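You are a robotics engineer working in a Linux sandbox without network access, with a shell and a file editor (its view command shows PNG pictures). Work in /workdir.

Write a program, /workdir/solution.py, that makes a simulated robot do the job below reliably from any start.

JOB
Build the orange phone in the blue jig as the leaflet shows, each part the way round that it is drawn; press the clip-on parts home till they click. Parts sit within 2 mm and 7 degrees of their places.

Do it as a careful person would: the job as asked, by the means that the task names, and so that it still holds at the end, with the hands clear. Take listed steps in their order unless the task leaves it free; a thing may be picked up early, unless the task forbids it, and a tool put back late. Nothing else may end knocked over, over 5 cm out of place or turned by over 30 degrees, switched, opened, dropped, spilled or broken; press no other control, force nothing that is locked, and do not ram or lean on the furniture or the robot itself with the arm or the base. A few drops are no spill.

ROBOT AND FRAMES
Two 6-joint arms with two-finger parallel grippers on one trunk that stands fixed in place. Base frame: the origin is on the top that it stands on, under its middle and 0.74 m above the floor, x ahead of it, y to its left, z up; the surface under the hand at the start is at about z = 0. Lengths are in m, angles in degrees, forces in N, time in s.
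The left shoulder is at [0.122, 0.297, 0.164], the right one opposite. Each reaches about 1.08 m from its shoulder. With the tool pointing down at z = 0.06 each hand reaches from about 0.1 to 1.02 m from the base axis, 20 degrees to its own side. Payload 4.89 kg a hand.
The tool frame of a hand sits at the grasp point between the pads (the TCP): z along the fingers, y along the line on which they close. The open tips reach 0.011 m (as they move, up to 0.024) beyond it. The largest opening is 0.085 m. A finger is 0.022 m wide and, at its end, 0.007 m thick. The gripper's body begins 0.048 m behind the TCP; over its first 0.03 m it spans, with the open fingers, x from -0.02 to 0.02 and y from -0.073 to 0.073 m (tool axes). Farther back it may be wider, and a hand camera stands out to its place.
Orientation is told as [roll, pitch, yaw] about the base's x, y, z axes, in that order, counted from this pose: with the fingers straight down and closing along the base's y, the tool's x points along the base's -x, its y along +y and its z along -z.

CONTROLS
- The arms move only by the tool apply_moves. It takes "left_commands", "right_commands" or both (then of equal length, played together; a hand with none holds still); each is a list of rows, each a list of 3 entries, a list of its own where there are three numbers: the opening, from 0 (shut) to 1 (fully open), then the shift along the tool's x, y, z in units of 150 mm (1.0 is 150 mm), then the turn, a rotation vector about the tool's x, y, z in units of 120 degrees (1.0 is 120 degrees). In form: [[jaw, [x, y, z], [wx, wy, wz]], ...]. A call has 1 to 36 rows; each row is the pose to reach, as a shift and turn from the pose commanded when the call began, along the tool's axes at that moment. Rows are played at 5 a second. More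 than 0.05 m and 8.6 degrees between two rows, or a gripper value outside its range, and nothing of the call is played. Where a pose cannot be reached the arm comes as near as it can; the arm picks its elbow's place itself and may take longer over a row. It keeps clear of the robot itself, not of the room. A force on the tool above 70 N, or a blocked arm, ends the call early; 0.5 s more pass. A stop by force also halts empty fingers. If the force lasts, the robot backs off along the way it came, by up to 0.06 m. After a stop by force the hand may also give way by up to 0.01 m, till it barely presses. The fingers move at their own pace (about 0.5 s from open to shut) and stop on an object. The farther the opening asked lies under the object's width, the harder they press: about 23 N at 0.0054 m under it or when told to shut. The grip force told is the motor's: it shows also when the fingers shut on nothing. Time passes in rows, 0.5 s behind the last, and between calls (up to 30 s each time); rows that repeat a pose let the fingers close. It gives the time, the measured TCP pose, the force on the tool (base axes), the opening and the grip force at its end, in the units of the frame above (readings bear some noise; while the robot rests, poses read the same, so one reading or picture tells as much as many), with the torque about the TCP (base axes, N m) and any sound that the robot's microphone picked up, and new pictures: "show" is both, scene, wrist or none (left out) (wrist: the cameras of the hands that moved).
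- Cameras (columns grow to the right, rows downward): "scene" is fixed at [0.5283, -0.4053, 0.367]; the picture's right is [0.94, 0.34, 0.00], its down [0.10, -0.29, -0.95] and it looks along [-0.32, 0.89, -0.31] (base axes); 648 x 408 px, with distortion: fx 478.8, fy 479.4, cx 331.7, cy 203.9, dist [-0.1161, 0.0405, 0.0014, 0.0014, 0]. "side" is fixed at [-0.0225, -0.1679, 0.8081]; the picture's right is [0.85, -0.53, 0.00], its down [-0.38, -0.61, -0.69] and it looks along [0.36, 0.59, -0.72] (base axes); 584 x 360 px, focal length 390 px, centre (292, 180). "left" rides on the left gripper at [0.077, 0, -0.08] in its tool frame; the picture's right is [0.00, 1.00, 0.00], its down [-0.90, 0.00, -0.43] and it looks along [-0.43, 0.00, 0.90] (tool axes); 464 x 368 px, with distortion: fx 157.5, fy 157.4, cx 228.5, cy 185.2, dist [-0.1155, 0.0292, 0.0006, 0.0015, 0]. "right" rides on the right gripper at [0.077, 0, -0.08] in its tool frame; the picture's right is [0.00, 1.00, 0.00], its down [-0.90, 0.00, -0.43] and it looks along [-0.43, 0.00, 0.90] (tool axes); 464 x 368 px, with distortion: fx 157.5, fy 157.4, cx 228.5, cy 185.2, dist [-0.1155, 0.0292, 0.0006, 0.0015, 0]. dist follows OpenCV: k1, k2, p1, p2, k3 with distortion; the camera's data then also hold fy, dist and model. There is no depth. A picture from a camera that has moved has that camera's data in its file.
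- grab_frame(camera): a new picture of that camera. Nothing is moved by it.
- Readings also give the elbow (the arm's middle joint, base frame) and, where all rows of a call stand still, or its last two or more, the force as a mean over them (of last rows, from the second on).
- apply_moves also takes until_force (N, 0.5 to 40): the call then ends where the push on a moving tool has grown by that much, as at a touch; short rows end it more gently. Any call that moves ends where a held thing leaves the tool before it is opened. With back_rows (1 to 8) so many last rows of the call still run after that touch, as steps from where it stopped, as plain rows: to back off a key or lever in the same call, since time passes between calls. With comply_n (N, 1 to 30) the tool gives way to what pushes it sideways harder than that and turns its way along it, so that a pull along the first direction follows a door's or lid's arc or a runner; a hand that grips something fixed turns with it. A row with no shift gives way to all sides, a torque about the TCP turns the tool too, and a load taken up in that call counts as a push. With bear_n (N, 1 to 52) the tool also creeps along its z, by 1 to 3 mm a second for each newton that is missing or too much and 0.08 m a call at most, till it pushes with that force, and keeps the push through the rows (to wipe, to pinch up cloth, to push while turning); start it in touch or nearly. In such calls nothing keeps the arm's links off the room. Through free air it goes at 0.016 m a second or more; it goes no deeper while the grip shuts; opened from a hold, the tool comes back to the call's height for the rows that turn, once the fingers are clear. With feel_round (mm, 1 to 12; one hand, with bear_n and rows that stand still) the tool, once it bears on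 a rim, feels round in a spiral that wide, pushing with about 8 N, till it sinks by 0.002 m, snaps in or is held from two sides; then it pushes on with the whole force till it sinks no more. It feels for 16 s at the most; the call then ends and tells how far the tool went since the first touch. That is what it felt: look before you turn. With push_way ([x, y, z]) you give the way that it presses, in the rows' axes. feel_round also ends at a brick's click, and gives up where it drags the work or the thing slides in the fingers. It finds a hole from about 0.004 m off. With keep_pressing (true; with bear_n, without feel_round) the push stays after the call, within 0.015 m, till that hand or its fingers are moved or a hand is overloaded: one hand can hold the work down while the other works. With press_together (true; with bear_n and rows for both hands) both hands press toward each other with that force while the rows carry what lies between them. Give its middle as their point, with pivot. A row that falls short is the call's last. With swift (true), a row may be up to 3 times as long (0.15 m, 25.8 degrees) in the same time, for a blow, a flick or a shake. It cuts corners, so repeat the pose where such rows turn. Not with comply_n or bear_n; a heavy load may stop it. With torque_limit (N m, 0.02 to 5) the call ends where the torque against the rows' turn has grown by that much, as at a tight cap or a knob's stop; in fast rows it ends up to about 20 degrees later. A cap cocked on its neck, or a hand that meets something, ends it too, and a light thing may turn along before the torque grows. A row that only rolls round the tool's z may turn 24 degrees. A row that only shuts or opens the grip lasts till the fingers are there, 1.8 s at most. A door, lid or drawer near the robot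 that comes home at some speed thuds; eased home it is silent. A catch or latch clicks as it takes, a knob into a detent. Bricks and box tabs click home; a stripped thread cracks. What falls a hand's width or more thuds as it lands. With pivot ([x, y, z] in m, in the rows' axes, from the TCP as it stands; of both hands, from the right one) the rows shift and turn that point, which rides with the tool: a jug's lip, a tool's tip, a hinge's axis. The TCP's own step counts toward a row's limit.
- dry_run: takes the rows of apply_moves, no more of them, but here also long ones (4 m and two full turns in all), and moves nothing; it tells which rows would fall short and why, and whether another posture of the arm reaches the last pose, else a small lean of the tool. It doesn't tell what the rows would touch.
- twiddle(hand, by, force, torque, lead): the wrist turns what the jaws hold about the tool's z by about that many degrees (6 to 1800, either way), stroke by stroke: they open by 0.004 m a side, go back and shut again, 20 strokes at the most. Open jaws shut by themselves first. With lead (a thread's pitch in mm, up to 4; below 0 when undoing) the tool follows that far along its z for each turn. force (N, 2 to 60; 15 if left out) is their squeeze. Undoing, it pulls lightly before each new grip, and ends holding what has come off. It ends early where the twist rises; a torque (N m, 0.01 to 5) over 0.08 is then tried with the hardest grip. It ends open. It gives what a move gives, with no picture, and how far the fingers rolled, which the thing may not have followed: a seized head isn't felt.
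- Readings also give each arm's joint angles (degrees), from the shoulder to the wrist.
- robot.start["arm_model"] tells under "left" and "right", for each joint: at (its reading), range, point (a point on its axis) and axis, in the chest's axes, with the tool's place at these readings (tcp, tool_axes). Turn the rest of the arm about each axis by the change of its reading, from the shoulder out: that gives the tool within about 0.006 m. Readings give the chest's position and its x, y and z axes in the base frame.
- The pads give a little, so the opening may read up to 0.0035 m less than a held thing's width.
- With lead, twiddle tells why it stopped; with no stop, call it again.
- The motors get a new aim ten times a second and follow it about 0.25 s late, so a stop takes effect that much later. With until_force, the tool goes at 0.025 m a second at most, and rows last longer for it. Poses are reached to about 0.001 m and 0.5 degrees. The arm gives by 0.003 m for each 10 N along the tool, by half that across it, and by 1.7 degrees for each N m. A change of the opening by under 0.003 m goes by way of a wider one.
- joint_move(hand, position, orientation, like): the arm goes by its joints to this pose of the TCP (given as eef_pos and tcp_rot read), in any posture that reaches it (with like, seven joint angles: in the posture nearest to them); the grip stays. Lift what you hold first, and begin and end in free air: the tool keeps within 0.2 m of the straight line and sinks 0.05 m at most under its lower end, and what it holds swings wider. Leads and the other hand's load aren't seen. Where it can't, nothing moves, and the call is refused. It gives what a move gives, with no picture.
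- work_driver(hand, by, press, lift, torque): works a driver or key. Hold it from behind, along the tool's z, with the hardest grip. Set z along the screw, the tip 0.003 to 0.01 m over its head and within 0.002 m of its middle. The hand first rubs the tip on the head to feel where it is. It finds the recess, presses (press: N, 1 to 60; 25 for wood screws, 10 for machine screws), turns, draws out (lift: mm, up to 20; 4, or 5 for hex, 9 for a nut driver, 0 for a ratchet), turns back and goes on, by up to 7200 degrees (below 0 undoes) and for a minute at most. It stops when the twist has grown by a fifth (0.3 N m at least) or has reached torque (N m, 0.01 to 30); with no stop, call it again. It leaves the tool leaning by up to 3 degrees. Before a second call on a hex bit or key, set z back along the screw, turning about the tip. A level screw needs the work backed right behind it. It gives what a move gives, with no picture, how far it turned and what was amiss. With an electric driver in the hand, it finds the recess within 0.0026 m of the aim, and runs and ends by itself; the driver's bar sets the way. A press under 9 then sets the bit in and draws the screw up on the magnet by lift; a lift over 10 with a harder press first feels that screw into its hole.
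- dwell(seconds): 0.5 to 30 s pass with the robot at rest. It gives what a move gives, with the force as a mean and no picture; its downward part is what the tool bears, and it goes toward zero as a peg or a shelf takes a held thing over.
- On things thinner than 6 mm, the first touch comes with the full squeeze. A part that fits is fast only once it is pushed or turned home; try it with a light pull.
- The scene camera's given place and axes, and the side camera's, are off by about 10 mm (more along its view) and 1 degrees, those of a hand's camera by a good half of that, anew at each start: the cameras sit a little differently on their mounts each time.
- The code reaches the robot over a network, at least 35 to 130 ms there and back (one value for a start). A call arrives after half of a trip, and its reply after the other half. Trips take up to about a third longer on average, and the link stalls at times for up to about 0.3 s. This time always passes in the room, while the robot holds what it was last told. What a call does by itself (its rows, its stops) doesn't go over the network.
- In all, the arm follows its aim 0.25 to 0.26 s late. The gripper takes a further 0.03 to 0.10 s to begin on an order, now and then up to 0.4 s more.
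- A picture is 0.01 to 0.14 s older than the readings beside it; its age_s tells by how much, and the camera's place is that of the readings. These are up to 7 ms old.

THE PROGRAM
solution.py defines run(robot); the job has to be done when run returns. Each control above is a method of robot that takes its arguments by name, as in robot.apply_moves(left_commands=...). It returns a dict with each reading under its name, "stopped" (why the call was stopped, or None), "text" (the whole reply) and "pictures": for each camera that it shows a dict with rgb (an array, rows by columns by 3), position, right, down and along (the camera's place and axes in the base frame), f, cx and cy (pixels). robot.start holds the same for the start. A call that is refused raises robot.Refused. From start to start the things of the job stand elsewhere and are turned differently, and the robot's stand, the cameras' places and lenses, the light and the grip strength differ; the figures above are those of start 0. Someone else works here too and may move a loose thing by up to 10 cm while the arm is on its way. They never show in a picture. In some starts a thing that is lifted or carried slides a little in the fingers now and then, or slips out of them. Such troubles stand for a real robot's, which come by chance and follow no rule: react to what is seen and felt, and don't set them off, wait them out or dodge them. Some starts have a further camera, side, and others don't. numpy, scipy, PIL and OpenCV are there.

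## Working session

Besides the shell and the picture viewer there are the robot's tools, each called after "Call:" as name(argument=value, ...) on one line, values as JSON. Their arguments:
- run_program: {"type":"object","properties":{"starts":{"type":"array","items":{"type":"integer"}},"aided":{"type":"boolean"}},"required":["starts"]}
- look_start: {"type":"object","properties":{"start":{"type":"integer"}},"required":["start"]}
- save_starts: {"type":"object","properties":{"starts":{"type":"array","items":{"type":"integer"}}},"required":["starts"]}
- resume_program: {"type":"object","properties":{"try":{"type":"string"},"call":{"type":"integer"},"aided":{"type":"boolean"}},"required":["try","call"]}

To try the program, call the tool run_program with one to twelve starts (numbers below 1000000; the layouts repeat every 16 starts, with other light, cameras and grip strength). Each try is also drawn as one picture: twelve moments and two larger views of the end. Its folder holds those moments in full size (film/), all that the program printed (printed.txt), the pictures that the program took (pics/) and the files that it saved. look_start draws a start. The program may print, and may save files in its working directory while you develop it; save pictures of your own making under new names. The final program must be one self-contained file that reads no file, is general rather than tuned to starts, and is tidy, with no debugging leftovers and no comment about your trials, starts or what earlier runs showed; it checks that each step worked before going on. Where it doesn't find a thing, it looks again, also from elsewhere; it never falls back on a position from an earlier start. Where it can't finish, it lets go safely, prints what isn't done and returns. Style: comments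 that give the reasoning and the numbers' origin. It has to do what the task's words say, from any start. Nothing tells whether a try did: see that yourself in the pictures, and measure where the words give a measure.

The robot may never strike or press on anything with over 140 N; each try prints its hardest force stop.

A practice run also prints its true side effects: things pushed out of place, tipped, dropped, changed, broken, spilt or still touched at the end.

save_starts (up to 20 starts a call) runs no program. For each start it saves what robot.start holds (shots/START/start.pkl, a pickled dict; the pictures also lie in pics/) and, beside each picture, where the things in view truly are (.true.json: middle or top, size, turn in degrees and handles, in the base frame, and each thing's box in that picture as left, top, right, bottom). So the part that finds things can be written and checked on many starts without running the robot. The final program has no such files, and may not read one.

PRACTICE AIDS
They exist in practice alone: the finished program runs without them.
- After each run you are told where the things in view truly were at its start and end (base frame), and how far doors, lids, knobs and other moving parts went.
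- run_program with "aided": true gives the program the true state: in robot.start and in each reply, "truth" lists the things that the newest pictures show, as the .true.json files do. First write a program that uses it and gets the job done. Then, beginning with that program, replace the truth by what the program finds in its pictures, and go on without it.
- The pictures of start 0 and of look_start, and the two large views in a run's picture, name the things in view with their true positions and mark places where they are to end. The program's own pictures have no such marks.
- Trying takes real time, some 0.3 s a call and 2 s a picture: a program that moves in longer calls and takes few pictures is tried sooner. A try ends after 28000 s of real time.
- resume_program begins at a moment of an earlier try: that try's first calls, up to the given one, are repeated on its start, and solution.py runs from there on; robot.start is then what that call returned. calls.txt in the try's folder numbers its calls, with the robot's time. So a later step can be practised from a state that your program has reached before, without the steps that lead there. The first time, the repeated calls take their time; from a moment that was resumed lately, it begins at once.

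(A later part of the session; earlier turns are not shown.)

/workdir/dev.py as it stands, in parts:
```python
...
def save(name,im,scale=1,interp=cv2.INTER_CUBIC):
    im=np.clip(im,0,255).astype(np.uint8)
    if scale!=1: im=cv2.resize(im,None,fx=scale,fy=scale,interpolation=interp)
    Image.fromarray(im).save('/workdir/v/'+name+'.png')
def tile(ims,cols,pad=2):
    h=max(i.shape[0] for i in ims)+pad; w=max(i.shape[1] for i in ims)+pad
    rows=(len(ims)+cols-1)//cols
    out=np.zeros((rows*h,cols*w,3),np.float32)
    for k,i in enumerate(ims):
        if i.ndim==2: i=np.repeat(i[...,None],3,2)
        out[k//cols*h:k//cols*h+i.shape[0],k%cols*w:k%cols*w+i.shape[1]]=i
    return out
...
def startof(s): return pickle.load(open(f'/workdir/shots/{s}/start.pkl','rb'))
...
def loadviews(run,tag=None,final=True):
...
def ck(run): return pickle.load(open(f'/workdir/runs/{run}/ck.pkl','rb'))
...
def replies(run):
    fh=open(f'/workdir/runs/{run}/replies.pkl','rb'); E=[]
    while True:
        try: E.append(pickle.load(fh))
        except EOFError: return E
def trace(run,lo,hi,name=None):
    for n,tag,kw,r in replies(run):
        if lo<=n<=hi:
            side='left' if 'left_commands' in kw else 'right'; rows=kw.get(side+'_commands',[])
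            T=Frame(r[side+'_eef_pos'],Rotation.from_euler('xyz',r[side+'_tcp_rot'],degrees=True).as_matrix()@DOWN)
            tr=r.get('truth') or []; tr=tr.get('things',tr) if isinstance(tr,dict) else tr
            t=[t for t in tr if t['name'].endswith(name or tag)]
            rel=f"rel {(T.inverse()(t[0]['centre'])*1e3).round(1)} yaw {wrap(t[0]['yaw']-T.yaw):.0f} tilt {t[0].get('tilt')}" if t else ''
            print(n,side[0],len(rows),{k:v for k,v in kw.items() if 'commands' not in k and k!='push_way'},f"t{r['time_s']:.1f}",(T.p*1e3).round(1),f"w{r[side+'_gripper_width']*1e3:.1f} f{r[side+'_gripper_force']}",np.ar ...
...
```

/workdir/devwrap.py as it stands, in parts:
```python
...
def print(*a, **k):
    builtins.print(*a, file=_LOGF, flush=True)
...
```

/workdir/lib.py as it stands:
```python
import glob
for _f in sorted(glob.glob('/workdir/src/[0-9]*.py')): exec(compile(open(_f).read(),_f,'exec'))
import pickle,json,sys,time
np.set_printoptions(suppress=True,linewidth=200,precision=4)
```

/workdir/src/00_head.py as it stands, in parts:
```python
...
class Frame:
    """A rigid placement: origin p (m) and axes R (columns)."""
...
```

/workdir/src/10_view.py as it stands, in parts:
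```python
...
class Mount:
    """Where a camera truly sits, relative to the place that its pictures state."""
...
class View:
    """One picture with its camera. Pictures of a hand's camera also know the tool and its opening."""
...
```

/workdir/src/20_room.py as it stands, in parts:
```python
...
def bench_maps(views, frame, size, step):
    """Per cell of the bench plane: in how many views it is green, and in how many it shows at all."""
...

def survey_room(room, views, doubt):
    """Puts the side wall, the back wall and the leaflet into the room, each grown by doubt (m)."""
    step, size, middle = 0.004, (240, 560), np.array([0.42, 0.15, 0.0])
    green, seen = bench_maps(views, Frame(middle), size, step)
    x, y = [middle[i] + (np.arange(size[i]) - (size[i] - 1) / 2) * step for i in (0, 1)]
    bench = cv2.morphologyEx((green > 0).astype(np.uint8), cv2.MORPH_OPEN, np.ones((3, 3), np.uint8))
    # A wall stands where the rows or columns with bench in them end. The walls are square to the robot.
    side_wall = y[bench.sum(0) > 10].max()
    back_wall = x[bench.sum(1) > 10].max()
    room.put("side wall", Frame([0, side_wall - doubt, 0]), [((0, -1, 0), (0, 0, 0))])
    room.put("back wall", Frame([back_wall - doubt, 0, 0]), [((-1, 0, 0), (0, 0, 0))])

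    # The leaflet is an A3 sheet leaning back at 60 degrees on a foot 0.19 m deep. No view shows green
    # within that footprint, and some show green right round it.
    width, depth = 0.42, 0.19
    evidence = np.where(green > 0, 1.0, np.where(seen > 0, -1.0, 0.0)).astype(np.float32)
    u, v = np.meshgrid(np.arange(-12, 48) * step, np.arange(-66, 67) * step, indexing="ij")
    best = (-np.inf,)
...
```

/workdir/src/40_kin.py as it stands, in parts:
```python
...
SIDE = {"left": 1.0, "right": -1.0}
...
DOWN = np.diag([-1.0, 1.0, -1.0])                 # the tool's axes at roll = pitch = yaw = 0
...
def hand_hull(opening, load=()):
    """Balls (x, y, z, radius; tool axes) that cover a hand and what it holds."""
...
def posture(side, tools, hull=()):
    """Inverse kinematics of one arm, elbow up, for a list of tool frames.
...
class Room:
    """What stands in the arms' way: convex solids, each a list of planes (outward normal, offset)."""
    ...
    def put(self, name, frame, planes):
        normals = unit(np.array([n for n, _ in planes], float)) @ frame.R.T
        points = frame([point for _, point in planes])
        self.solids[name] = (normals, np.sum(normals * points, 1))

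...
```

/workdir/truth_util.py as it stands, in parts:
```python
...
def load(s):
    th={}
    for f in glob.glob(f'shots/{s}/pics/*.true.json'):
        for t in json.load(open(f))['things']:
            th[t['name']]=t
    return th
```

```bash
cd /workdir && grep -n "leant\|looking from" runs/027_start18/log.txt | cut -c1-220 | awk 'NR<12 || /stopped|looking/' | head -50; grep -n "leant" runs/027_start18/log.txt | tail -2 | cut -c1-200; grep "==" runs/027_start18/log.txt | head; cat runs/027_start18/printed.txt | tail -20 | cut -c1-400
cat > v/q4.py <<'EOF'
import sys; sys.path.insert(0,'/workdir')
from dev import *
R=replies('027_start18')
for n,tag,kw,r in R:
    if 80<=n<=100 or r['stopped']:
        print(n,tag,[k[:1] for k in kw if 'commands' in k],np.array(r['left_eef_pos']),np.array(r['left_tcp_rot']),np.array(r['left_elbow']),r['left_joint angles'],(r['stopped'] or '')[:40])
st=ck('027_start18')['jig']; print(st['walls'])
print({k:v for k,v in R[90][3].items() if k!='truth'})
EOF
python3 v/q4.py
```

```text
92:   >> 86 the left forearm leant on something, up to 78 N / head pan, tilt: [4.4, 63.8] / hardest press of base, trunk or arm so far: 62 N / stops so far: 1 / stopped in row 9 (left hand): the arm was blocked (forearm 
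93:  looking from elsewhere: the left arm was stopped on its way: stopped in row 9 (left hand): the arm was blocked (forearm on something outside); the commanded pose is now the measured one
94:   >> 87 the left forearm leant on something, up to 26 N / head pan, tilt: [4.4, 63.8] / hardest press of base, trunk or arm so far: 62 N / stops so far: 1
95:   >> 88 the left forearm leant on something, up to 17 N / head pan, tilt: [4.4, 63.8] / hardest press of base, trunk or arm so far: 62 N / stops so far: 1
96:   >> 89 the left forearm leant on something, up to 16 N / head pan, tilt: [4.4, 63.8] / hardest press of base, trunk or arm so far: 62 N / stops so far: 1
98:   >> 90 the left forearm leant on something, up to 18 N / head pan, tilt: [4.4, 63.8] / hardest press of base, trunk or arm so far: 62 N / stops so far: 1
99:   >> 91 the left forearm leant on something, up to 20 N / head pan, tilt: [4.4, 63.8] / hardest press of base, trunk or arm so far: 62 N / stops so far: 1
100:   >> 92 the left forearm leant on something, up to 19 N / head pan, tilt: [4.4, 63.8] / hardest press of base, trunk or arm so far: 62 N / stops so far: 1
101:   >> 93 the left forearm leant on something, up to 15 N / head pan, tilt: [4.4, 63.8] / hardest press of base, trunk or arm so far: 62 N / stops so far: 1
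103:   >> 94 the left forearm leant on something, up to 16 N / head pan, tilt: [4.4, 63.8] / hardest press of base, trunk or arm so far: 62 N / stops so far: 1
105:   >> 95 the left forearm leant on something, up to 16 N / head pan, tilt: [4.4, 63.8] / hardest press of base, trunk or arm so far: 62 N / stops so far: 1
184:   >> 159 the left forearm leant on something, up to 56 N / head pan, tilt: [4.4, 63.8] / hardest press of base, trunk or arm so far: 62 N / stops so far: 2 / stopped in row 2 (left hand): the arm was blocked (forear
185:  looking from elsewhere: the left arm was stopped on its way: stopped in row 2 (left hand): the arm was blocked (forearm on something outside); the commanded pose is now the measured one
186:   >> 160 the left forearm leant on something, up to 55 N / head pan, tilt: [4.4, 63.8] / hardest press of base, trunk or arm so far: 62 N / stops so far: 3 / stopped in row 2 (left hand): the arm was blocked (forear
187:  looking from elsewhere: the left arm was stopped on its way: stopped in row 2 (left hand): the arm was blocked (forearm on something outside); the commanded pose is now the measured one
188:   >> 161 the left forearm leant on something, up to 54 N / head pan, tilt: [4.4, 63.8] / hardest press of base, trunk or arm so far: 62 N / stops so far: 4 / stopped in row 2 (left hand): the arm was blocked; the co
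189:  looking from elsewhere: the left arm was stopped on its way: stopped in row 2 (left hand): the arm was blocked; the commanded pose is now the measured one
262:   >> 220 the left forearm leant on something, up to 26 N / head pan, tilt: [4.4, 63.8] / hardest press of base, trunk or arm so far: 62 N / stops so far: 5 / stopped in row 3 (left hand): the arm was blocked; the co
263:  looking from elsewhere: the left arm was stopped on its way: stopped in row 3 (left hand): the arm was blocked; the commanded pose is now the measured one
264:   >> 221 the left forearm leant on something, up to 57 N / head pan, tilt: [4.4, 63.8] / hardest press of base, trunk or arm so far: 62 N / stops so far: 6 / stopped in row 2 (left hand): the arm was blocked (forear
265:  looking from elsewhere: the left arm was stopped on its way: stopped in row 2 (left hand): the arm was blocked (forearm on something outside); the commanded pose is now the measured one
266:   >> 222 the left forearm leant on something, up to 48 N / head pan, tilt: [4.4, 63.8] / hardest press of base, trunk or arm so far: 62 N / stops so far: 7 / stopped in row 3 (left hand): the arm was blocked; the co
267:  looking from elsewhere: the left arm was stopped on its way: stopped in row 3 (left hand): the arm was blocked; the commanded pose is now the measured one
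264:   >> 221 the left forearm leant on something, up to 57 N / head pan, tilt: [4.4, 63.8] / hardest press of base, trunk or arm so far: 62 N / stops so far: 6 / stopped in row 2 (left hand): the arm
266:   >> 222 the left forearm leant on something, up to 48 N / head pan, tilt: [4.4, 63.8] / hardest press of base, trunk or arm so far: 62 N / stops so far: 7 / stopped in row 3 (left hand): the arm
== jig: call 83 t 163 cpu 34
== phone frame: call 135 t 257 cpu 38
== headphone jack: call 218 t 373 cpu 47
== earpiece: call 266 t 438 cpu 52
== selfie camera: call 304 t 493 cpu 57
== vibration motor: call 353 t 562 cpu 65
== loudspeaker: call 388 t 612 cpu 69
== main board: call 426 t 667 cpu 76
== port board: call 464 t 717 cpu 80
== wide camera: call 504 t 771 cpu 85
NOT DONE []
80 survey ['r'] [0.4591 0.175  0.302 ] [ 0.   0.  75.1] [0.0181 0.4243 0.5875] [14.9, -5.5, 0.0, 101.8, 96.3, 90.0, 90.1] 
81 survey ['r'] [0.4591 0.175  0.302 ] [ 0.   0.  75.1] [0.0181 0.4243 0.5875] [14.9, -5.5, 0.0, 101.8, 96.3, 90.0, 90.1] 
82 survey ['r'] [0.4591 0.175  0.302 ] [ 0.   0.  75.1] [0.0181 0.4243 0.5875] [14.9, -5.5, 0.0, 101.8, 96.3, 90.0, 90.1] 
83 survey ['r'] [0.4591 0.175  0.302 ] [ 0.   0.  75.1] [0.0181 0.4243 0.5875] [14.9, -5.5, 0.0, 101.8, 96.3, 90.0, 90.1] 
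84 phone frame ['r'] [0.4591 0.175  0.302 ] [ 0.   0.  75.1] [0.0181 0.4243 0.5875] [15.0, -5.5, 0.0, 101.8, 96.3, 90.0, 90.1] 
85 phone frame ['r'] [0.4591 0.175  0.302 ] [ 0.   0.  75.1] [0.0181 0.4243 0.5875] [14.9, -5.5, 0.0, 101.8, 96.3, 90.0, 90.1] 
86 phone frame ['l'] [0.2615 0.1336 0.4456] [-0.5 -0.3 48.2] [-0.0711  0.4931  0.5628] [32.5, -20.7, 0.0, 92.1, 72.0, 90.2, 80.6] stopped in row 9 (left hand): the arm wa
87 phone frame ['r'] [0.2615 0.1335 0.4456] [-0.5 -0.2 48.1] [-0.0713  0.4933  0.5621] [32.5, -20.6, 0.0, 92.0, 71.9, 90.1, 80.6] 
88 phone frame ['r'] [0.2615 0.1335 0.4456] [-0.5 -0.2 48.1] [-0.0713  0.4933  0.5621] [32.5, -20.6, 0.0, 92.0, 71.9, 90.1, 80.6] 
89 phone frame ['r'] [0.2615 0.1335 0.4456] [-0.5 -0.2 48.1] [-0.0713  0.4933  0.5621] [32.5, -20.6, 0.0, 92.0, 71.9, 90.1, 80.6] 
90 phone frame ['r'] [0.2615 0.1335 0.4456] [-0.5 -0.2 48.1] [-0.0713  0.4933  0.5621] [32.5, -20.6, 0.0, 92.0, 71.9, 90.1, 80.6] 
91 phone frame ['r'] [0.2616 0.1335 0.4456] [-0.5 -0.2 48.1] [-0.0713  0.4933  0.5621] [32.5, -20.6, 0.0, 92.0, 71.9, 90.1, 80.6] 
92 phone frame ['r'] [0.2616 0.1334 0.4456] [-0.5 -0.2 48.1] [-0.0713  0.4933  0.5621] [32.5, -20.6, 0.0, 92.0, 71.9, 90.1, 80.6] 
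93 phone frame ['r'] [0.2616 0.1335 0.4456] [-0.5 -0.2 48.1] [-0.0713  0.4933  0.5621] [32.5, -20.6, 0.0, 92.0, 71.9, 90.1, 80.6] 
94 phone frame ['r'] [0.2616 0.1334 0.4456] [-0.5 -0.2 48.1] [-0.0713  0.4933  0.5621] [32.5, -20.6, 0.0, 92.0, 71.9, 90.1, 80.6] 
95 phone frame ['r'] [0.2616 0.1335 0.4456] [-0.5 -0.2 48.1] [-0.0713  0.4933  0.5621] [32.5, -20.6, 0.0, 92.0, 71.9, 90.1, 80.6] 
96 phone frame ['r'] [0.2615 0.1334 0.4456] [-0.5 -0.2 48.1] [-0.0713  0.4933  0.5621] [32.5, -20.6, 0.0, 92.0, 71.9, 90.1, 80.6] 
97 phone frame ['r'] [0.2615 0.1334 0.4456] [-0.5 -0.2 48.1] [-0.0713  0.4933  0.5621] [32.5, -20.6, 0.0, 92.0, 71.9, 90.1, 80.6] 
98 phone frame ['r'] [0.2615 0.1334 0.4456] [-0.5 -0.2 48.1] [-0.0713  0.4933  0.5621] [32.5, -20.6, 0.0, 92.0, 71.9, 90.1, 80.6] 
99 phone frame ['r'] [0.2615 0.1334 0.4456] [-0.5 -0.2 48.1] [-0.0713  0.4933  0.5621] [32.5, -20.6, 0.0, 92.0, 71.9, 90.1, 80.6] 
100 phone frame ['r'] [0.2615 0.1334 0.4456] [-0.5 -0.2 48.1] [-0.0713  0.4933  0.5621] [32.5, -20.6, 0.0, 92.0, 71.9, 90.1, 80.6] 
159 headphone jack ['l'] [0.2623 0.1325 0.4439] [-0.5 -0.3 48.1] [-0.0695  0.4955  0.563 ] [32.6, -20.6, 0.0, 92.3, 72.3, 90.2, 80.7] stopped in row 2 (left hand): the arm wa
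160 headphone jack ['l'] [0.2627 0.1314 0.4426] [-0.6 -0.3 48.1] [-0.0664  0.4947  0.5608] [32.7, -20.5, 0.0, 92.4, 72.6, 90.2, 80.8] stopped in row 2 (left hand): the arm wa
161 headphone jack ['l'] [0.2634 0.1286 0.4408] [-0.6 -0.4 48.3] [-0.0648  0.496   0.5646] [33.1, -20.2, 0.0, 92.6, 73.1, 90.2, 81.4] stopped in row 2 (left hand): the arm wa
173 headphone jack ['r'] [0.2638 0.1283 0.441 ] [-0.7 -0.3 48.3] [-0.0648  0.496   0.5646] [33.1, -20.2, 0.0, 92.5, 73.1, 90.2, 81.4] stopped in row 4 (right hand): the force
220 earpiece ['l'] [0.2647 0.1189 0.4307] [-0.5 -0.3 48.2] [-0.0583  0.4925  0.5653] [34.4, -19.3, 0.0, 93.5, 74.8, 90.3, 82.6] stopped in row 3 (left hand): the arm wa
221 earpiece ['l'] [0.2646 0.1158 0.4277] [-0.6 -0.4 48.3] [-0.059   0.4973  0.5645] [34.8, -19.1, 0.0, 93.9, 75.4, 90.3, 83.1] stopped in row 2 (left hand): the arm wa
222 earpiece ['l'] [0.2643 0.1096 0.4238] [-0.6 -0.2 48. ] [-0.0516  0.4923  0.5659] [35.6, -18.5, 0.0, 94.1, 76.1, 90.1, 83.6] stopped in row 3 (left hand): the arm wa
232 earpiece ['r'] [0.2644 0.1096 0.4237] [-0.6 -0.2 48. ] [-0.0516  0.4923  0.5659] [35.6, -18.5, 0.0, 94.1, 76.1, 90.1, 83.6] stopped in row 4 (right hand): the force
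277 selfie camera ['r'] [0.2644 0.1096 0.4237] [-0.5 -0.2 48. ] [-0.0516  0.4923  0.5659] [35.6, -18.5, 0.0, 94.1, 76.1, 90.1, 83.6] stopped in row 4 (right hand): the force
364 loudspeaker ['l'] [ 0.1253 -0.2514  0.0299] [-0.1  0.  -0.3] [0.127  0.1801 0.5116] [73.0, 35.8, 0.0, 91.4, 127.3, 90.0, 72.7] stopped in row 4 (left hand): the force 
398 main board ['l'] [0.1851 0.0996 0.025 ] [  0.   -0.2 -80.5] [0.0468 0.4229 0.5882] [45.7, -1.0, 0.0, 146.2, 145.4, 89.9, -34.9] stopped in row 4 (left hand): the force 
435 port board ['l'] [0.2822 0.0686 0.0317] [   0.1  -12.  -176. ] [0.1144 0.3772 0.5825] [34.2, 9.3, 0.0, 130.4, 130.2, 82.5, -142.4] stopped in row 4 (left hand): the force 
475 wide camera ['l'] [ 0.3158 -0.2045  0.0302] [  0.1   0.  179.2] [0.1935 0.2118 0.51  ] [56.2, 35.8, 0.0, 91.4, 127.2, 89.9, -124.6] stopped in row 4 (left hand): the force 
516 main camera ['l'] [ 0.1302 -0.1893  0.0301] [  0.    0.1 174.2] [0.1246 0.2213 0.535 ] [70.8, 29.2, 0.0, 102.9, 132.2, 90.1, -115.0] stopped in row 4 (left hand): the force 
557 square shield ['l'] [ 0.193  -0.1931  0.03  ] [  0.   -0.3 -96.7] [0.146  0.2197 0.528 ] [65.4, 30.7, 0.0, 100.5, 131.4, 89.8, -31.4] stopped in row 4 (left hand): the force 
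741 link strip ['r'] [0.2836 0.0072 0.6221] [  -0.1   -0.1 -135. ] [0.1116 0.3596 0.581 ] [44.9, 10.6, 0.0, 33.3, 43.8, 89.9, -90.0] stopped in row 4 (right hand): the force
833 small bracket ['r'] [0.2836 0.0072 0.6221] [  -0.1   -0.1 -135. ] [0.1116 0.3596 0.581 ] [44.9, 10.6, 0.0, 33.2, 43.8, 89.9, -90.0] stopped in row 4 (right hand): the force
869 fingerprint reader ['l'] [ 0.2449 -0.323   0.03  ] [  0.    0.1 -90.1] [0.1812 0.1336 0.4561] [66.0, 46.5, 0.0, 71.5, 117.8, 90.0, -24.1] stopped in row 4 (left hand): the force 
902 back cover ['l'] [0.3556 0.2522 0.0228] [  0.1  -0.1 -79.2] [0.0514 0.4146 0.5905] [6.3, -1.2, 0.0, 147.0, 145.9, 89.9, -72.9] stopped in row 4 (left hand): the force 
938 camera cover ['l'] [ 0.1884 -0.256   0.0298] [-0.1  0.1 -4.3] [0.1499 0.1782 0.5032] [68.0, 37.3, 0.0, 88.7, 126.0, 89.8, 63.6] stopped in row 4 (left hand): the force 
(np.float64(0.676), np.float64(0.746), array([ 0.526, -0.068,  0.   ]), array([[ 1.    , -0.0087,  0.    ],
       [ 0.0087,  1.    ,  0.    ],
       [ 0.    ,  0.    ,  1.    ]]))
{'stopped': None, 'time_s': 205.7, 'left_eef_pos': [0.2616, 0.1335, 0.4456], 'left_tcp_rot': [-0.5, -0.2, 48.1], 'left_force': [0.5, -0.8, -1.4], 'left_torque': [-0.01, 0.01, 0.0], 'left_gripper_width': 0.0, 'left_gripper_force': 20.8, 'left_joint angles': [32.5, -20.6, 0.0, 92.0, 71.9, 90.1, 80.6], 'left_elbow': [-0.0713, 0.4933, 0.5621], 'right_eef_pos': [0.1686, 0.2258, 0.0808], 'right_tcp_rot': [0.1, -0.1, -81.8], 'right_force': [0.2, -0.2, -0.3], 'right_torque': [-0.02, 0.02, 0.01], 'right_gripper_width': 0.068, 'right_gripper_force': 0.0, 'right_joint angles': [68.7, 29.7, 0.0, 92.8, 122.4, 90.1, 150.5], 'right_elbow': [0.1293, -0.2199, 0.5327], "right joints allow a turn about the tool's z of": [20.0, -320.0], 'the left forearm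 leant on something, up to 20 N': '', 'chest position': [0.0001, -0.0001, 0.1641], 'chest axes': [[1.0, 0.0, 0.0001], [0.0, 1.0, 0.0002], [-0.0001, -0.0002, 1.0]], 'head pan, tilt': [4.4, 63.8], 'hardest press of base, trunk or arm so far': '62 N', 'stops so far': 1}
```

```bash
cd /workdir && ls runs/027_start18 runs/027_start18/film | head -40; cat > v/q5.py <<'EOF'
import sys; sys.path.insert(0,'/workdir')
from dev import *
for s in range(16):
    st=startof(s)
    print(s,{k:(np.round(p['position'],2).tolist(),np.round(p['along'],2).tolist()) for k,p in st['pictures'].items() if k not in SIDE},st.get('head pan, tilt'),[k for k in st if 'left' not in k and 'right' not in k and k not in('pictures','time_s','text','stopped','chest position','chest axes','arm_model')])
for run in sorted(glob.glob('/workdir/runs/027_*')):
    for f in sorted(glob.glob(run+'/pics/000_*.json')):
        if 'left' in f or 'right' in f or 'true' in f: continue
        j=json.load(open(f)); print(run[-11:],f.split('/')[-1],np.round(j['position'],3),np.round(j['along'],2))
tool=Frame([0.2615,0.1335,0.4456],Rotation.from_euler('xyz',[-0.5,-0.2,48.1],degrees=True).as_matrix()@DOWN)
print(posture('left',[tool],hand_hull(0))[0][0][17:45].round(3))
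EOF
python3 v/q5.py
```

```text
runs/027_start18:
calls.txt
ck.pkl
film
film.png
log.txt
pics
printed.txt
replies.pkl
solution.py
views.pkl

runs/027_start18/film:
00_0s.png
01_34s.png
02_89s.png
03_133s.png
04_241s.png
05_334s.png
06_511s.png
07_700s.png
08_863s.png
09_1009s.png
10_1241s.png
11_1435s.png
0 {'scene': ([0.53, -0.41, 0.37], [-0.32, 0.89, -0.31]), 'side': ([-0.02, -0.17, 0.81], [0.36, 0.59, -0.72])} None []
1 {'scene': ([0.01, -0.6, 0.62], [0.37, 0.67, -0.64]), 'side': ([0.06, 0.16, 1.07], [0.11, -0.07, -0.99])} None []
2 {'scene': ([0.29, -0.84, 0.48], [-0.11, 0.88, -0.47]), 'side': ([0.01, 0.11, 1.02], [0.32, -0.16, -0.93])} None []
3 {'scene': ([0.51, -0.78, 0.61], [-0.34, 0.72, -0.61]), 'side': ([-0.01, 0.07, 1.02], [0.38, -0.16, -0.91])} None []
4 {'scene': ([0.36, -0.64, 0.41], [-0.22, 0.89, -0.39]), 'side': ([-0.01, 0.24, 1.09], [0.27, -0.14, -0.95])} None []
5 {'scene': ([0.55, -0.64, 0.31], [-0.46, 0.85, -0.24]), 'side': ([0.04, 0.27, 1.08], [0.2, -0.18, -0.96])} None []
6 {'scene': ([0.27, -0.75, 0.35], [-0.05, 0.95, -0.29]), 'side': ([-0.0, 0.28, 1.02], [0.23, -0.2, -0.95])} None []
7 {'scene': ([0.34, 0.16, 1.03], [-0.17, 0.2, -0.97]), 'side': ([-0.15, -0.26, 1.17], [0.36, 0.46, -0.82])} None []
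8 {'scene': ([0.01, -0.74, 0.62], [0.38, 0.72, -0.58]), 'side': ([0.1, 0.13, 1.03], [0.22, -0.22, -0.95])} None []
9 {'scene': ([0.29, -0.85, 0.4], [0.1, 0.93, -0.34]), 'side': ([0.04, 0.15, 1.03], [0.36, -0.18, -0.91])} None []
10 {'scene': ([0.39, -0.57, 0.71], [-0.18, 0.6, -0.77]), 'side': ([-0.01, 0.12, 1.04], [0.24, -0.02, -0.97])} None []
11 {'scene': ([0.15, -0.76, 0.65], [0.08, 0.75, -0.65]), 'side': ([-0.1, 0.03, 1.02], [0.42, 0.01, -0.91])} None []
12 {'scene': ([0.07, -0.7, 0.69], [0.25, 0.66, -0.71]), 'side': ([0.04, -0.03, 1.04], [0.33, 0.09, -0.94])} None []
13 {'scene': ([0.29, -0.63, 0.34], [-0.1, 0.96, -0.27]), 'side': ([0.05, 0.15, 1.07], [0.1, 0.1, -0.99])} None []
14 {'scene': ([-0.11, 0.05, 0.84], [0.35, 0.37, -0.86]), 'side': ([0.53, -0.39, 0.46], [-0.39, 0.81, -0.44])} [46.1, 59.3] ['head pan, tilt']
15 {'scene': ([0.09, -0.88, 0.53], [0.27, 0.82, -0.5]), 'side': ([0.24, 0.13, 1.13], [0.0, -0.23, -0.97])} None []
027_start16 000_scene.json [ 0.428 -0.432  0.38 ] [-0.2   0.93 -0.31]
027_start16 000_side.json [-0.479 -0.512  1.341] [ 0.43  0.54 -0.73]
027_start18 000_scene.json [-0.091  0.005  0.83 ] [ 0.44  0.03 -0.9 ]
027_start18 000_side.json [ 0.29  -0.755  0.672] [-0.04  0.74 -0.67]
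027_start19 000_scene.json [ 0.033 -0.874  0.371] [ 0.31  0.89 -0.32]
027_start19 000_side.json [ 0.412 -0.044  1.089] [-0.11  0.02 -0.99]
027_start20 000_scene.json [ 0.1   -0.649  0.457] [ 0.17  0.89 -0.43]
027_start20 000_side.json [0.198 0.111 1.095] [-0.04  0.1  -0.99]
027_start21 000_scene.json [0.046 0.197 1.082] [ 0.17 -0.   -0.98]
027_start21 000_side.json [ 0.485 -0.595  0.548] [-0.34  0.78 -0.53]
027_start23 000_scene.json [ 0.519 -0.393  0.395] [-0.42  0.84 -0.35]
027_start23 000_side.json [-1.358 -1.416  1.503] [ 0.56  0.67 -0.5 ]
027_start26 000_scene.json [ 0.474 -0.576  0.687] [-0.21  0.64 -0.74]
027_start26 000_side.json [ 0.067 -0.048  1.042] [ 0.2   0.11 -0.97]
027_start29 000_scene.json [ 0.596 -0.531  0.436] [-0.48  0.79 -0.38]
027_start29 000_side.json [-0.077  0.082  1.401] [ 0.19  0.12 -0.97]
027_start30 000_scene.json [ 0.546 -0.376  0.483] [-0.4   0.79 -0.46]
027_start30 000_side.json [-0.133 -0.145  0.838] [ 0.35  0.51 -0.79]
027_start31 000_scene.json [ 0.301 -0.891  0.512] [-0.09  0.87 -0.49]
027_start31 000_side.json [ 0.053 -0.008  1.102] [ 0.23 -0.03 -0.97]
[[-0.151  0.367  0.562  0.062]
 [-0.123  0.412  0.562  0.062]
 [-0.095  0.456  0.562  0.062]
 [-0.066  0.501  0.562  0.062]
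 [-0.07   0.495  0.562  0.044]
 [-0.039  0.475  0.574  0.044]
 [-0.008  0.455  0.587  0.044]
 [ 0.024  0.435  0.599  0.044]
 [ 0.055  0.415  0.612  0.044]
 [ 0.086  0.395  0.624  0.044]
 [ 0.118  0.375  0.637  0.044]
 [ 0.149  0.355  0.649  0.044]
 [ 0.181  0.335  0.662  0.044]
 [ 0.212  0.315  0.674  0.044]
 [ 0.243  0.295  0.687  0.044]
 [ 0.254  0.312  0.687  0.044]
 [ 0.234  0.281  0.687  0.044]
 [ 0.214  0.25   0.687  0.044]
 [ 0.195  0.219  0.687  0.044]
 [ 0.175  0.188  0.687  0.044]
 [ 0.158  0.199  0.686  0.044]
 [ 0.192  0.177  0.687  0.044]
 [ 0.226  0.156  0.687  0.044]
 [ 0.259  0.134  0.688  0.044]
 [ 0.259  0.134  0.708  0.044]
 [ 0.259  0.134  0.674  0.044]
 [ 0.26   0.134  0.641  0.044]
 [ 0.26   0.134  0.608  0.044]]
```

View /workdir/runs/027_start18/film.png

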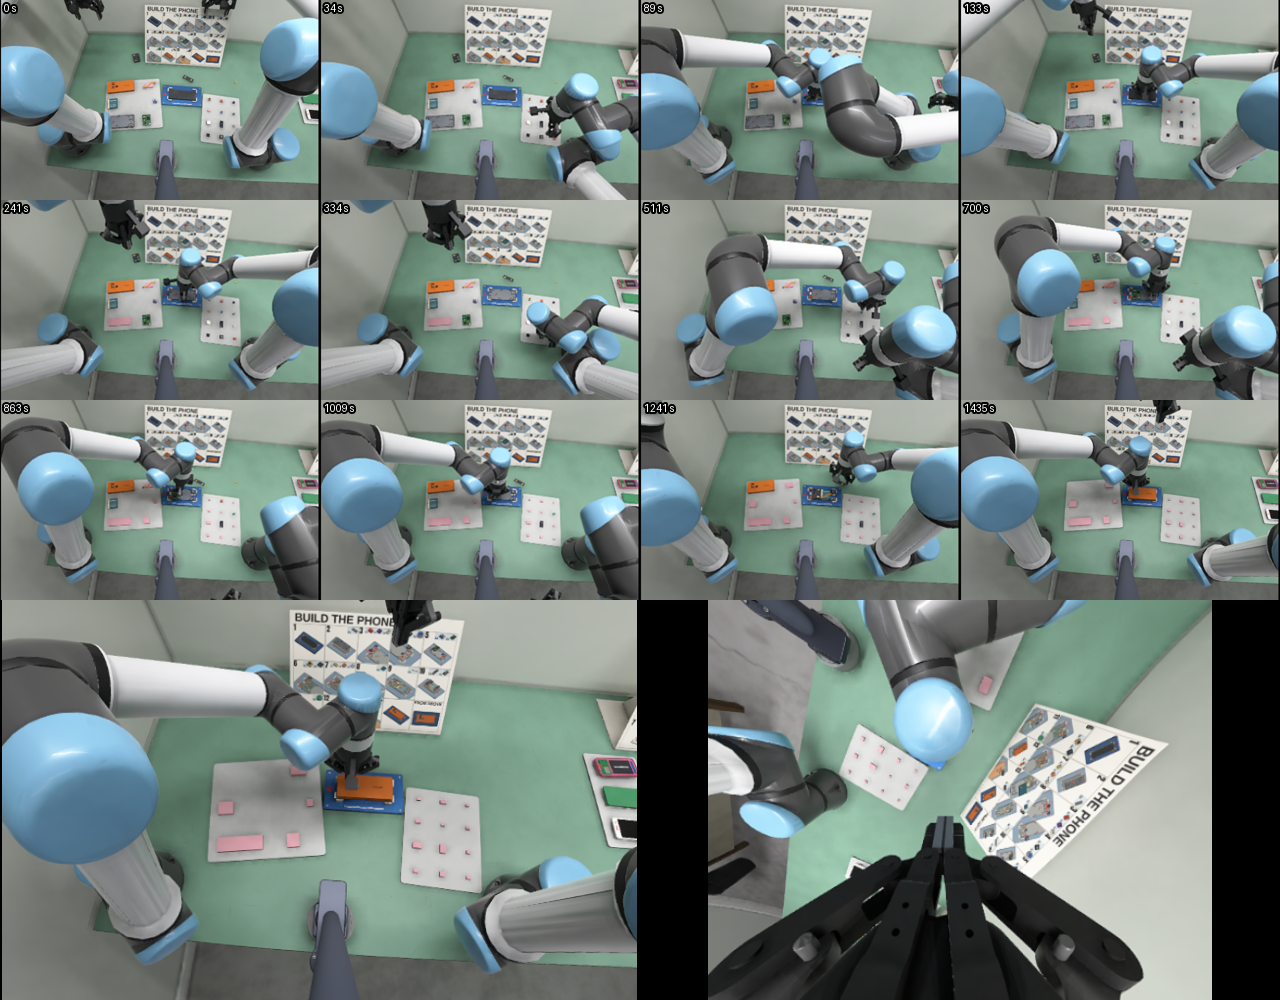

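```bash
cd /workdir && cat > v/q6.py <<'EOF'
import sys; sys.path.insert(0,'/workdir')
from dev import *
ims=[]
for run in sorted(glob.glob('/workdir/runs/02[267]_*')):
    run=run.split('/')[-1]
    try: st=ck(run)['jig']
    except Exception: continue
    V=[v for v in loadviews(run) if v.by[1] in('__init__','<listcomp>') or 'survey' in v.by]
    print(run,'jig',st['jig'][0].round(3),'side',round(st['walls'][0],3),'side-jig',round(st['walls'][0]-st['jig'][0][1],3),'back',round(st['walls'][1],3),'leaflet',st['walls'][2].round(3),len(V))
    if run in('027_start18','027_start19','027_start16'):
        step,size,middle=0.004,(240,560),np.array([0.42,0.15,0.0])
        g,s=bench_maps(V,Frame(middle),size,step)
        ims.append(np.dstack([(g>0)*120+(g>1)*130,g/np.maximum(s,1)*255,(s>0)*100])[::-1,::-1])
        if run=='027_start18':
            k=[i for i,v in enumerate(V) if bench_maps([v],Frame([0.42,0.64,0]),(240,20),step)[0].sum()>20]; print(k)
            odd=[V[i].image for i in k]
save('walls',tile(ims,2)); save('odd',tile(odd,3))
EOF
python3 v/q6.py
```

```text
022_start0 jig [ 0.329  0.435 -0.001] side 1.02 side-jig 0.585 back 0.746 leaflet [0.478 0.444 0.   ] 16
022_start1 jig [ 0.33   0.085 -0.   ] side 0.688 side-jig 0.603 back 0.75 leaflet [0.53  0.096 0.   ] 17
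022_start2 jig [ 0.33  -0.065 -0.   ] side 0.54 side-jig 0.605 back 0.75 leaflet [ 0.53  -0.064  0.   ] 17
022_start3 jig [ 0.33  -0.064 -0.   ] side 0.532 side-jig 0.596 back 0.746 leaflet [ 0.526 -0.124  0.   ] 17
022_start4 jig [ 0.28   0.135 -0.   ] side 0.756 side-jig 0.621 back 0.71 leaflet [0.474 0.152 0.   ] 16
022_start5 jig [ 0.28   0.135 -0.   ] side 0.74 side-jig 0.605 back 0.698 leaflet [0.47  0.124 0.   ] 16
022_start6 jig [ 0.28   0.035 -0.   ] side 0.652 side-jig 0.617 back 0.694 leaflet [0.478 0.124 0.   ] 15
026_start1 jig [ 0.33   0.085 -0.   ] side 0.688 side-jig 0.603 back 0.742 leaflet [0.526 0.084 0.   ] 54
026_start9 jig [ 0.33  -0.065  0.   ] side 0.54 side-jig 0.605 back 0.742 leaflet [ 0.522 -0.1    0.   ] 16
027_start16 jig [ 0.33   0.436 -0.   ] side 1.036 side-jig 0.6 back 0.75 leaflet [0.486 0.44  0.   ] 16
027_start18 jig [ 0.33  -0.065 -0.   ] side 0.676 side-jig 0.741 back 0.746 leaflet [ 0.526 -0.068  0.   ] 16
[0]
027_start19 jig [ 0.33  -0.065 -0.   ] side 0.536 side-jig 0.601 back 0.742 leaflet [ 0.526 -0.12   0.   ] 54
027_start20 jig [ 0.28   0.135 -0.   ] side 0.74 side-jig 0.605 back 0.69 leaflet [0.47  0.148 0.   ] 16
027_start21 jig [ 0.28   0.135 -0.   ] side 0.736 side-jig 0.601 back 0.69 leaflet [0.474 0.136 0.   ] 16
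027_start23 jig [ 0.331  0.335 -0.001] side 0.936 side-jig 0.601 back 0.742 leaflet [0.498 0.42  0.   ] 15
027_start26 jig [ 0.33   0.035 -0.   ] side 0.64 side-jig 0.605 back 0.798 leaflet [0.518 0.016 0.   ] 16
027_start30 jig [ 0.33   0.335 -0.   ] side 0.94 side-jig 0.605 back 0.742 leaflet [0.482 0.372 0.   ] 16
027_start31 jig [ 0.33  -0.065 -0.   ] side 0.54 side-jig 0.605 back 0.742 leaflet [ 0.522 -0.076  0.   ] 28
```

View /workdir/v/walls.png

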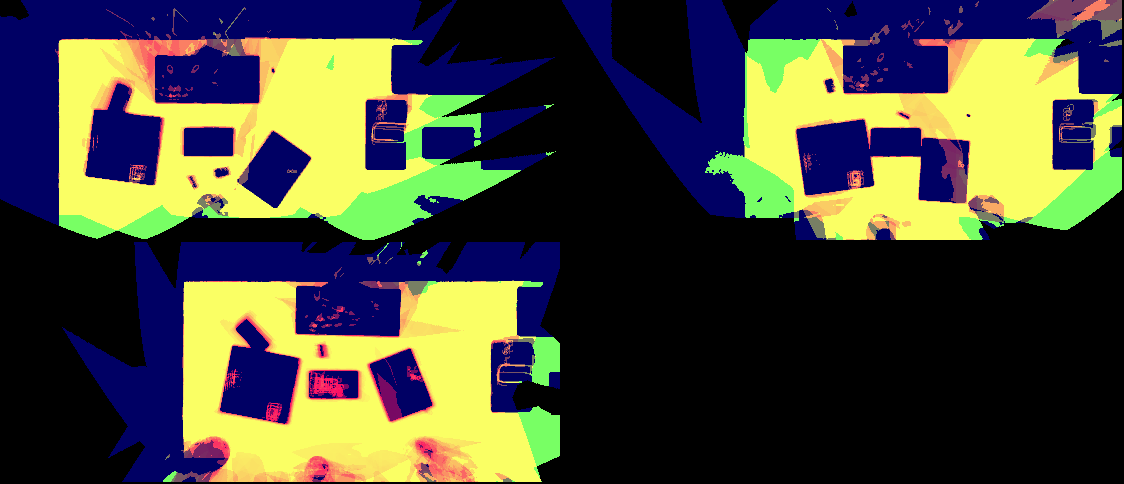

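View /workdir/v/odd.png

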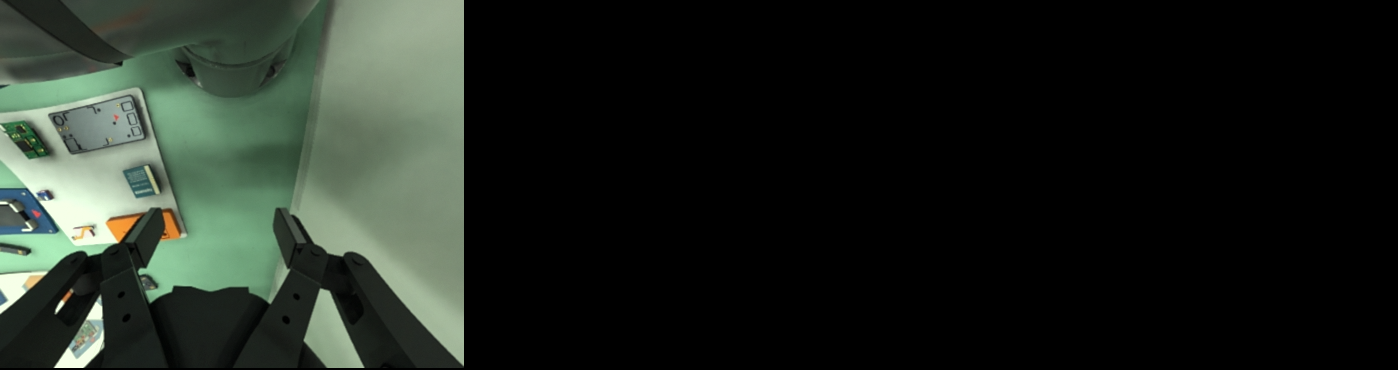

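```bash
cd /workdir
python3 - <<'EOF'
p='/workdir/src/20_room.py'; s=open(p).read()
old=s[s.index("    bench = cv2.morphologyEx"):s.index('    room.put("side wall"')]
new='''    bench = cv2.morphologyEx((green > 0).astype(np.uint8), cv2.MORPH_OPEN, np.ones((3, 3), np.uint8)) > 0
    other = ~bench & (seen > 0)
    side_wall, back_wall = y[bench_end(bench.T, other.T)], x[bench_end(bench, other)]
'''
s=s.replace(old,new)
s=s.replace('''def survey_room(''','''def bench_end(bench, other):
    """The row of a map at which a wall stands, square to the robot: a long straight border with little
    bench beyond it. Some there may be, since the bench's light tints a wall green in places."""
    border = (bench[:-3] & other[3:]).sum(1)
    beyond = bench.sum() - np.cumsum(bench.sum(1))[:-3]
    return np.argmax(border - beyond / 30)


def survey_room(''')
open(p,'w').write(s)
EOF
cat > v/q7.py <<'EOF'
import sys; sys.path.insert(0,'/workdir')
from dev import *
J=pickle.load(open('/workdir/jigs.pkl','rb')); print(J)
JIGS={0:(.33,.435),1:(.33,.085),2:(.33,-.065),3:(.33,-.065),4:(.28,.135),5:(.28,.135),6:(.28,.035),7:(.33,.335),9:(.33,-.065),10:(.33,.035),13:(.33,.185),14:(.33,.335),15:(.33,-.065)}
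def show(name,s,V):
    sw,bw,lf=survey_room(Room(),V,0.01); j=JIGS.get(s%16,(0,0))
    return f'side {sw-j[1]:.3f} back {bw-j[0]:.3f} leaflet {lf.p[0]:.3f} {lf.p[1]:.3f} {lf.yaw:.1f}'
for s in range(16):
    st=startof(s); V=[View(st['pictures'][k],Mount(),k,0.085) for k in SIDE]
    print('shot',s,show('',s,V))
for run in sorted(glob.glob('/workdir/runs/02[267]_*')):
    run=run.split('/')[-1]; s=int(run.split('start')[1])
    V=[v for v in loadviews(run) if v.by[1] in('__init__','<listcomp>') or 'survey' in v.by]
    W=loadviews(run)[:2]
    for v in W: v.mount=Mount(); v._free=None
    print(run,show(run,s,W),' | ',show(run,s,V[:16]))
EOF
python3 v/q7.py
```

```text
{0: (np.float32(0.7271552), array([0.3266, 0.4287, 0.012 ]), np.float64(271.57894736842104)), 1: (np.float32(0.64051884), array([0.3234, 0.0754, 0.012 ]), np.float64(271.57894736842104)), 2: (np.float32(0.6294695), array([ 0.3273, -0.0747,  0.012 ]), np.float64(271.57894736842104)), 3: (np.float32(0.69546527), array([ 0.3286, -0.0771,  0.012 ]), np.float64(271.57894736842104)), 4: (np.float32(0.624015), array([0.2787, 0.1408, 0.012 ]), np.float64(271.57894736842104)), 5: (np.float32(0.58530396), array([0.2739, 0.1381, 0.012 ]), np.float64(271.57894736842104)), 6: (np.float32(0.6485803), array([0.2845, 0.0383, 0.012 ]), np.float64(271.57894736842104)), 7: (np.float32(0.5404209), array([0.3355, 0.3407, 0.012 ]), np.float64(271.57894736842104)), 8: (np.float32(0.5478842), array([ 0.3313, -0.0675,  0.012 ]), np.float64(271.57894736842104)), 9: (np.float32(0.5780549), array([ 0.3318, -0.0511,  0.012 ]), np.float64(271.57894736842104)), 10: (np.float32(0.66499674), array([0.3231, 0.0323, 0.012 ]), np.float64(271.57894736842104)), 11: (np.float32(0.133852), array([ 0.34  , -0.0656,  0.012 ]), np.float64(82.10526315789474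)), 12: (np.float32(0.45672882), array([ 0.3357, -0.0734,  0.012 ]), np.float64(271.57894736842104)), 13: (np.float32(0.61103463), array([0.3426, 0.1878, 0.012 ]), np.float64(271.57894736842104)), 14: (np.float32(0.6449116), array([0.3314, 0.3296, 0.012 ]), np.float64(271.57894736842104)), 15: (np.float32(0.58481216), array([ 0.3348, -0.0567,  0.012 ]), np.float64(271.57894736842104))}
shot 0 side 0.581 back 0.404 leaflet 0.478 0.444 0.5
shot 1 side 0.603 back 0.412 leaflet 0.530 0.096 1.5
shot 2 side 0.601 back 0.400 leaflet 0.530 -0.064 -0.5
shot 3 side 0.593 back 0.404 leaflet 0.526 -0.124 -2.0
shot 4 side 0.597 back 0.422 leaflet 0.474 0.152 1.0
shot 5 side 0.589 back 0.406 leaflet 0.470 0.124 -0.5
shot 6 side 0.601 back 0.406 leaflet 0.478 0.124 1.0
shot 7 side 0.585 back 0.404 leaflet 0.498 0.436 -3.5
shot 8 side 0.536 back 0.746 leaflet 0.526 -0.096 -0.5
shot 9 side 0.597 back 0.412 leaflet 0.522 -0.092 2.0
shot 10 side 0.609 back 0.412 leaflet 0.518 0.048 -0.5
shot 11 side 0.540 back 0.734 leaflet 0.514 -0.084 -0.5
shot 12 side 0.516 back 0.738 leaflet 0.502 -0.084 -0.5
shot 13 side 0.587 back 0.396 leaflet 0.526 0.192 0.5
shot 14 side 0.597 back 0.396 leaflet 0.478 0.368 0.5
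shot 15 side 0.605 back 0.404 leaflet 0.522 -0.084 3.0
022_start0 side 0.581 back 0.404 leaflet 0.478 0.444 0.5  |  side 0.597 back 0.408 leaflet 0.486 0.440 -0.5
022_start1 side 0.603 back 0.412 leaflet 0.530 0.096 1.5  |  side 0.599 back 0.408 leaflet 0.526 0.084 0.5
022_start2 side 0.601 back 0.400 leaflet 0.530 -0.064 -0.5  |  side 0.597 back 0.408 leaflet 0.526 -0.064 0.5
022_start3 side 0.593 back 0.404 leaflet 0.526 -0.124 -2.0  |  side 0.597 back 0.408 leaflet 0.526 -0.120 -1.5
022_start4 side 0.597 back 0.422 leaflet 0.474 0.152 1.0  |  side 0.601 back 0.406 leaflet 0.470 0.148 1.0
022_start5 side 0.589 back 0.406 leaflet 0.470 0.124 -0.5  |  side 0.601 back 0.406 leaflet 0.474 0.136 0.5
022_start6 side 0.601 back 0.406 leaflet 0.478 0.124 1.0  |  side 0.601 back 0.410 leaflet 0.478 0.132 0.5
022_start7 side 0.585 back 0.404 leaflet 0.498 0.436 -3.5  |  side 0.589 back 0.400 leaflet 0.498 0.412 -3.0
026_start1 side 0.603 back 0.412 leaflet 0.530 0.096 1.5  |  side 0.599 back 0.408 leaflet 0.526 0.084 0.5
026_start9 side 0.597 back 0.412 leaflet 0.522 -0.092 2.0  |  side 0.597 back 0.408 leaflet 0.522 -0.100 2.5
027_start16 side 0.597 back 0.420 leaflet 0.490 0.444 0.5  |  side 0.597 back 0.408 leaflet 0.490 0.444 -1.0
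027_start18 side 0.605 back 0.404 leaflet 0.518 -0.060 -0.5  |  side 0.601 back 0.408 leaflet 0.526 -0.064 0.5
027_start19 side 0.609 back 0.404 leaflet 0.518 -0.112 -3.0  |  side 0.597 back 0.408 leaflet 0.530 -0.120 -1.0
027_start20 side 0.613 back 0.398 leaflet 0.462 0.152 1.0  |  side 0.597 back 0.402 leaflet 0.470 0.148 1.0
027_start21 side 0.593 back 0.410 leaflet 0.474 0.136 1.0  |  side 0.597 back 0.406 leaflet 0.474 0.136 -0.5
027_start23 side 0.605 back 0.392 leaflet 0.482 0.416 -1.5  |  side 0.597 back 0.408 leaflet 0.498 0.420 -3.5
027_start26 side 0.601 back 0.408 leaflet 0.510 0.012 -0.5  |  side 0.601 back 0.404 leaflet 0.518 0.016 0.5
027_start29 side 0.591 back 0.396 leaflet 0.510 0.188 1.0  |  side 0.595 back 0.404 leaflet 0.522 0.196 0.5
027_start30 side 0.613 back 0.404 leaflet 0.482 0.372 0.5  |  side 0.597 back 0.408 leaflet 0.482 0.372 0.5
027_start31 side 0.581 back 0.404 leaflet 0.522 -0.076 2.5  |  side 0.597 back 0.408 leaflet 0.522 -0.076 2.5
```

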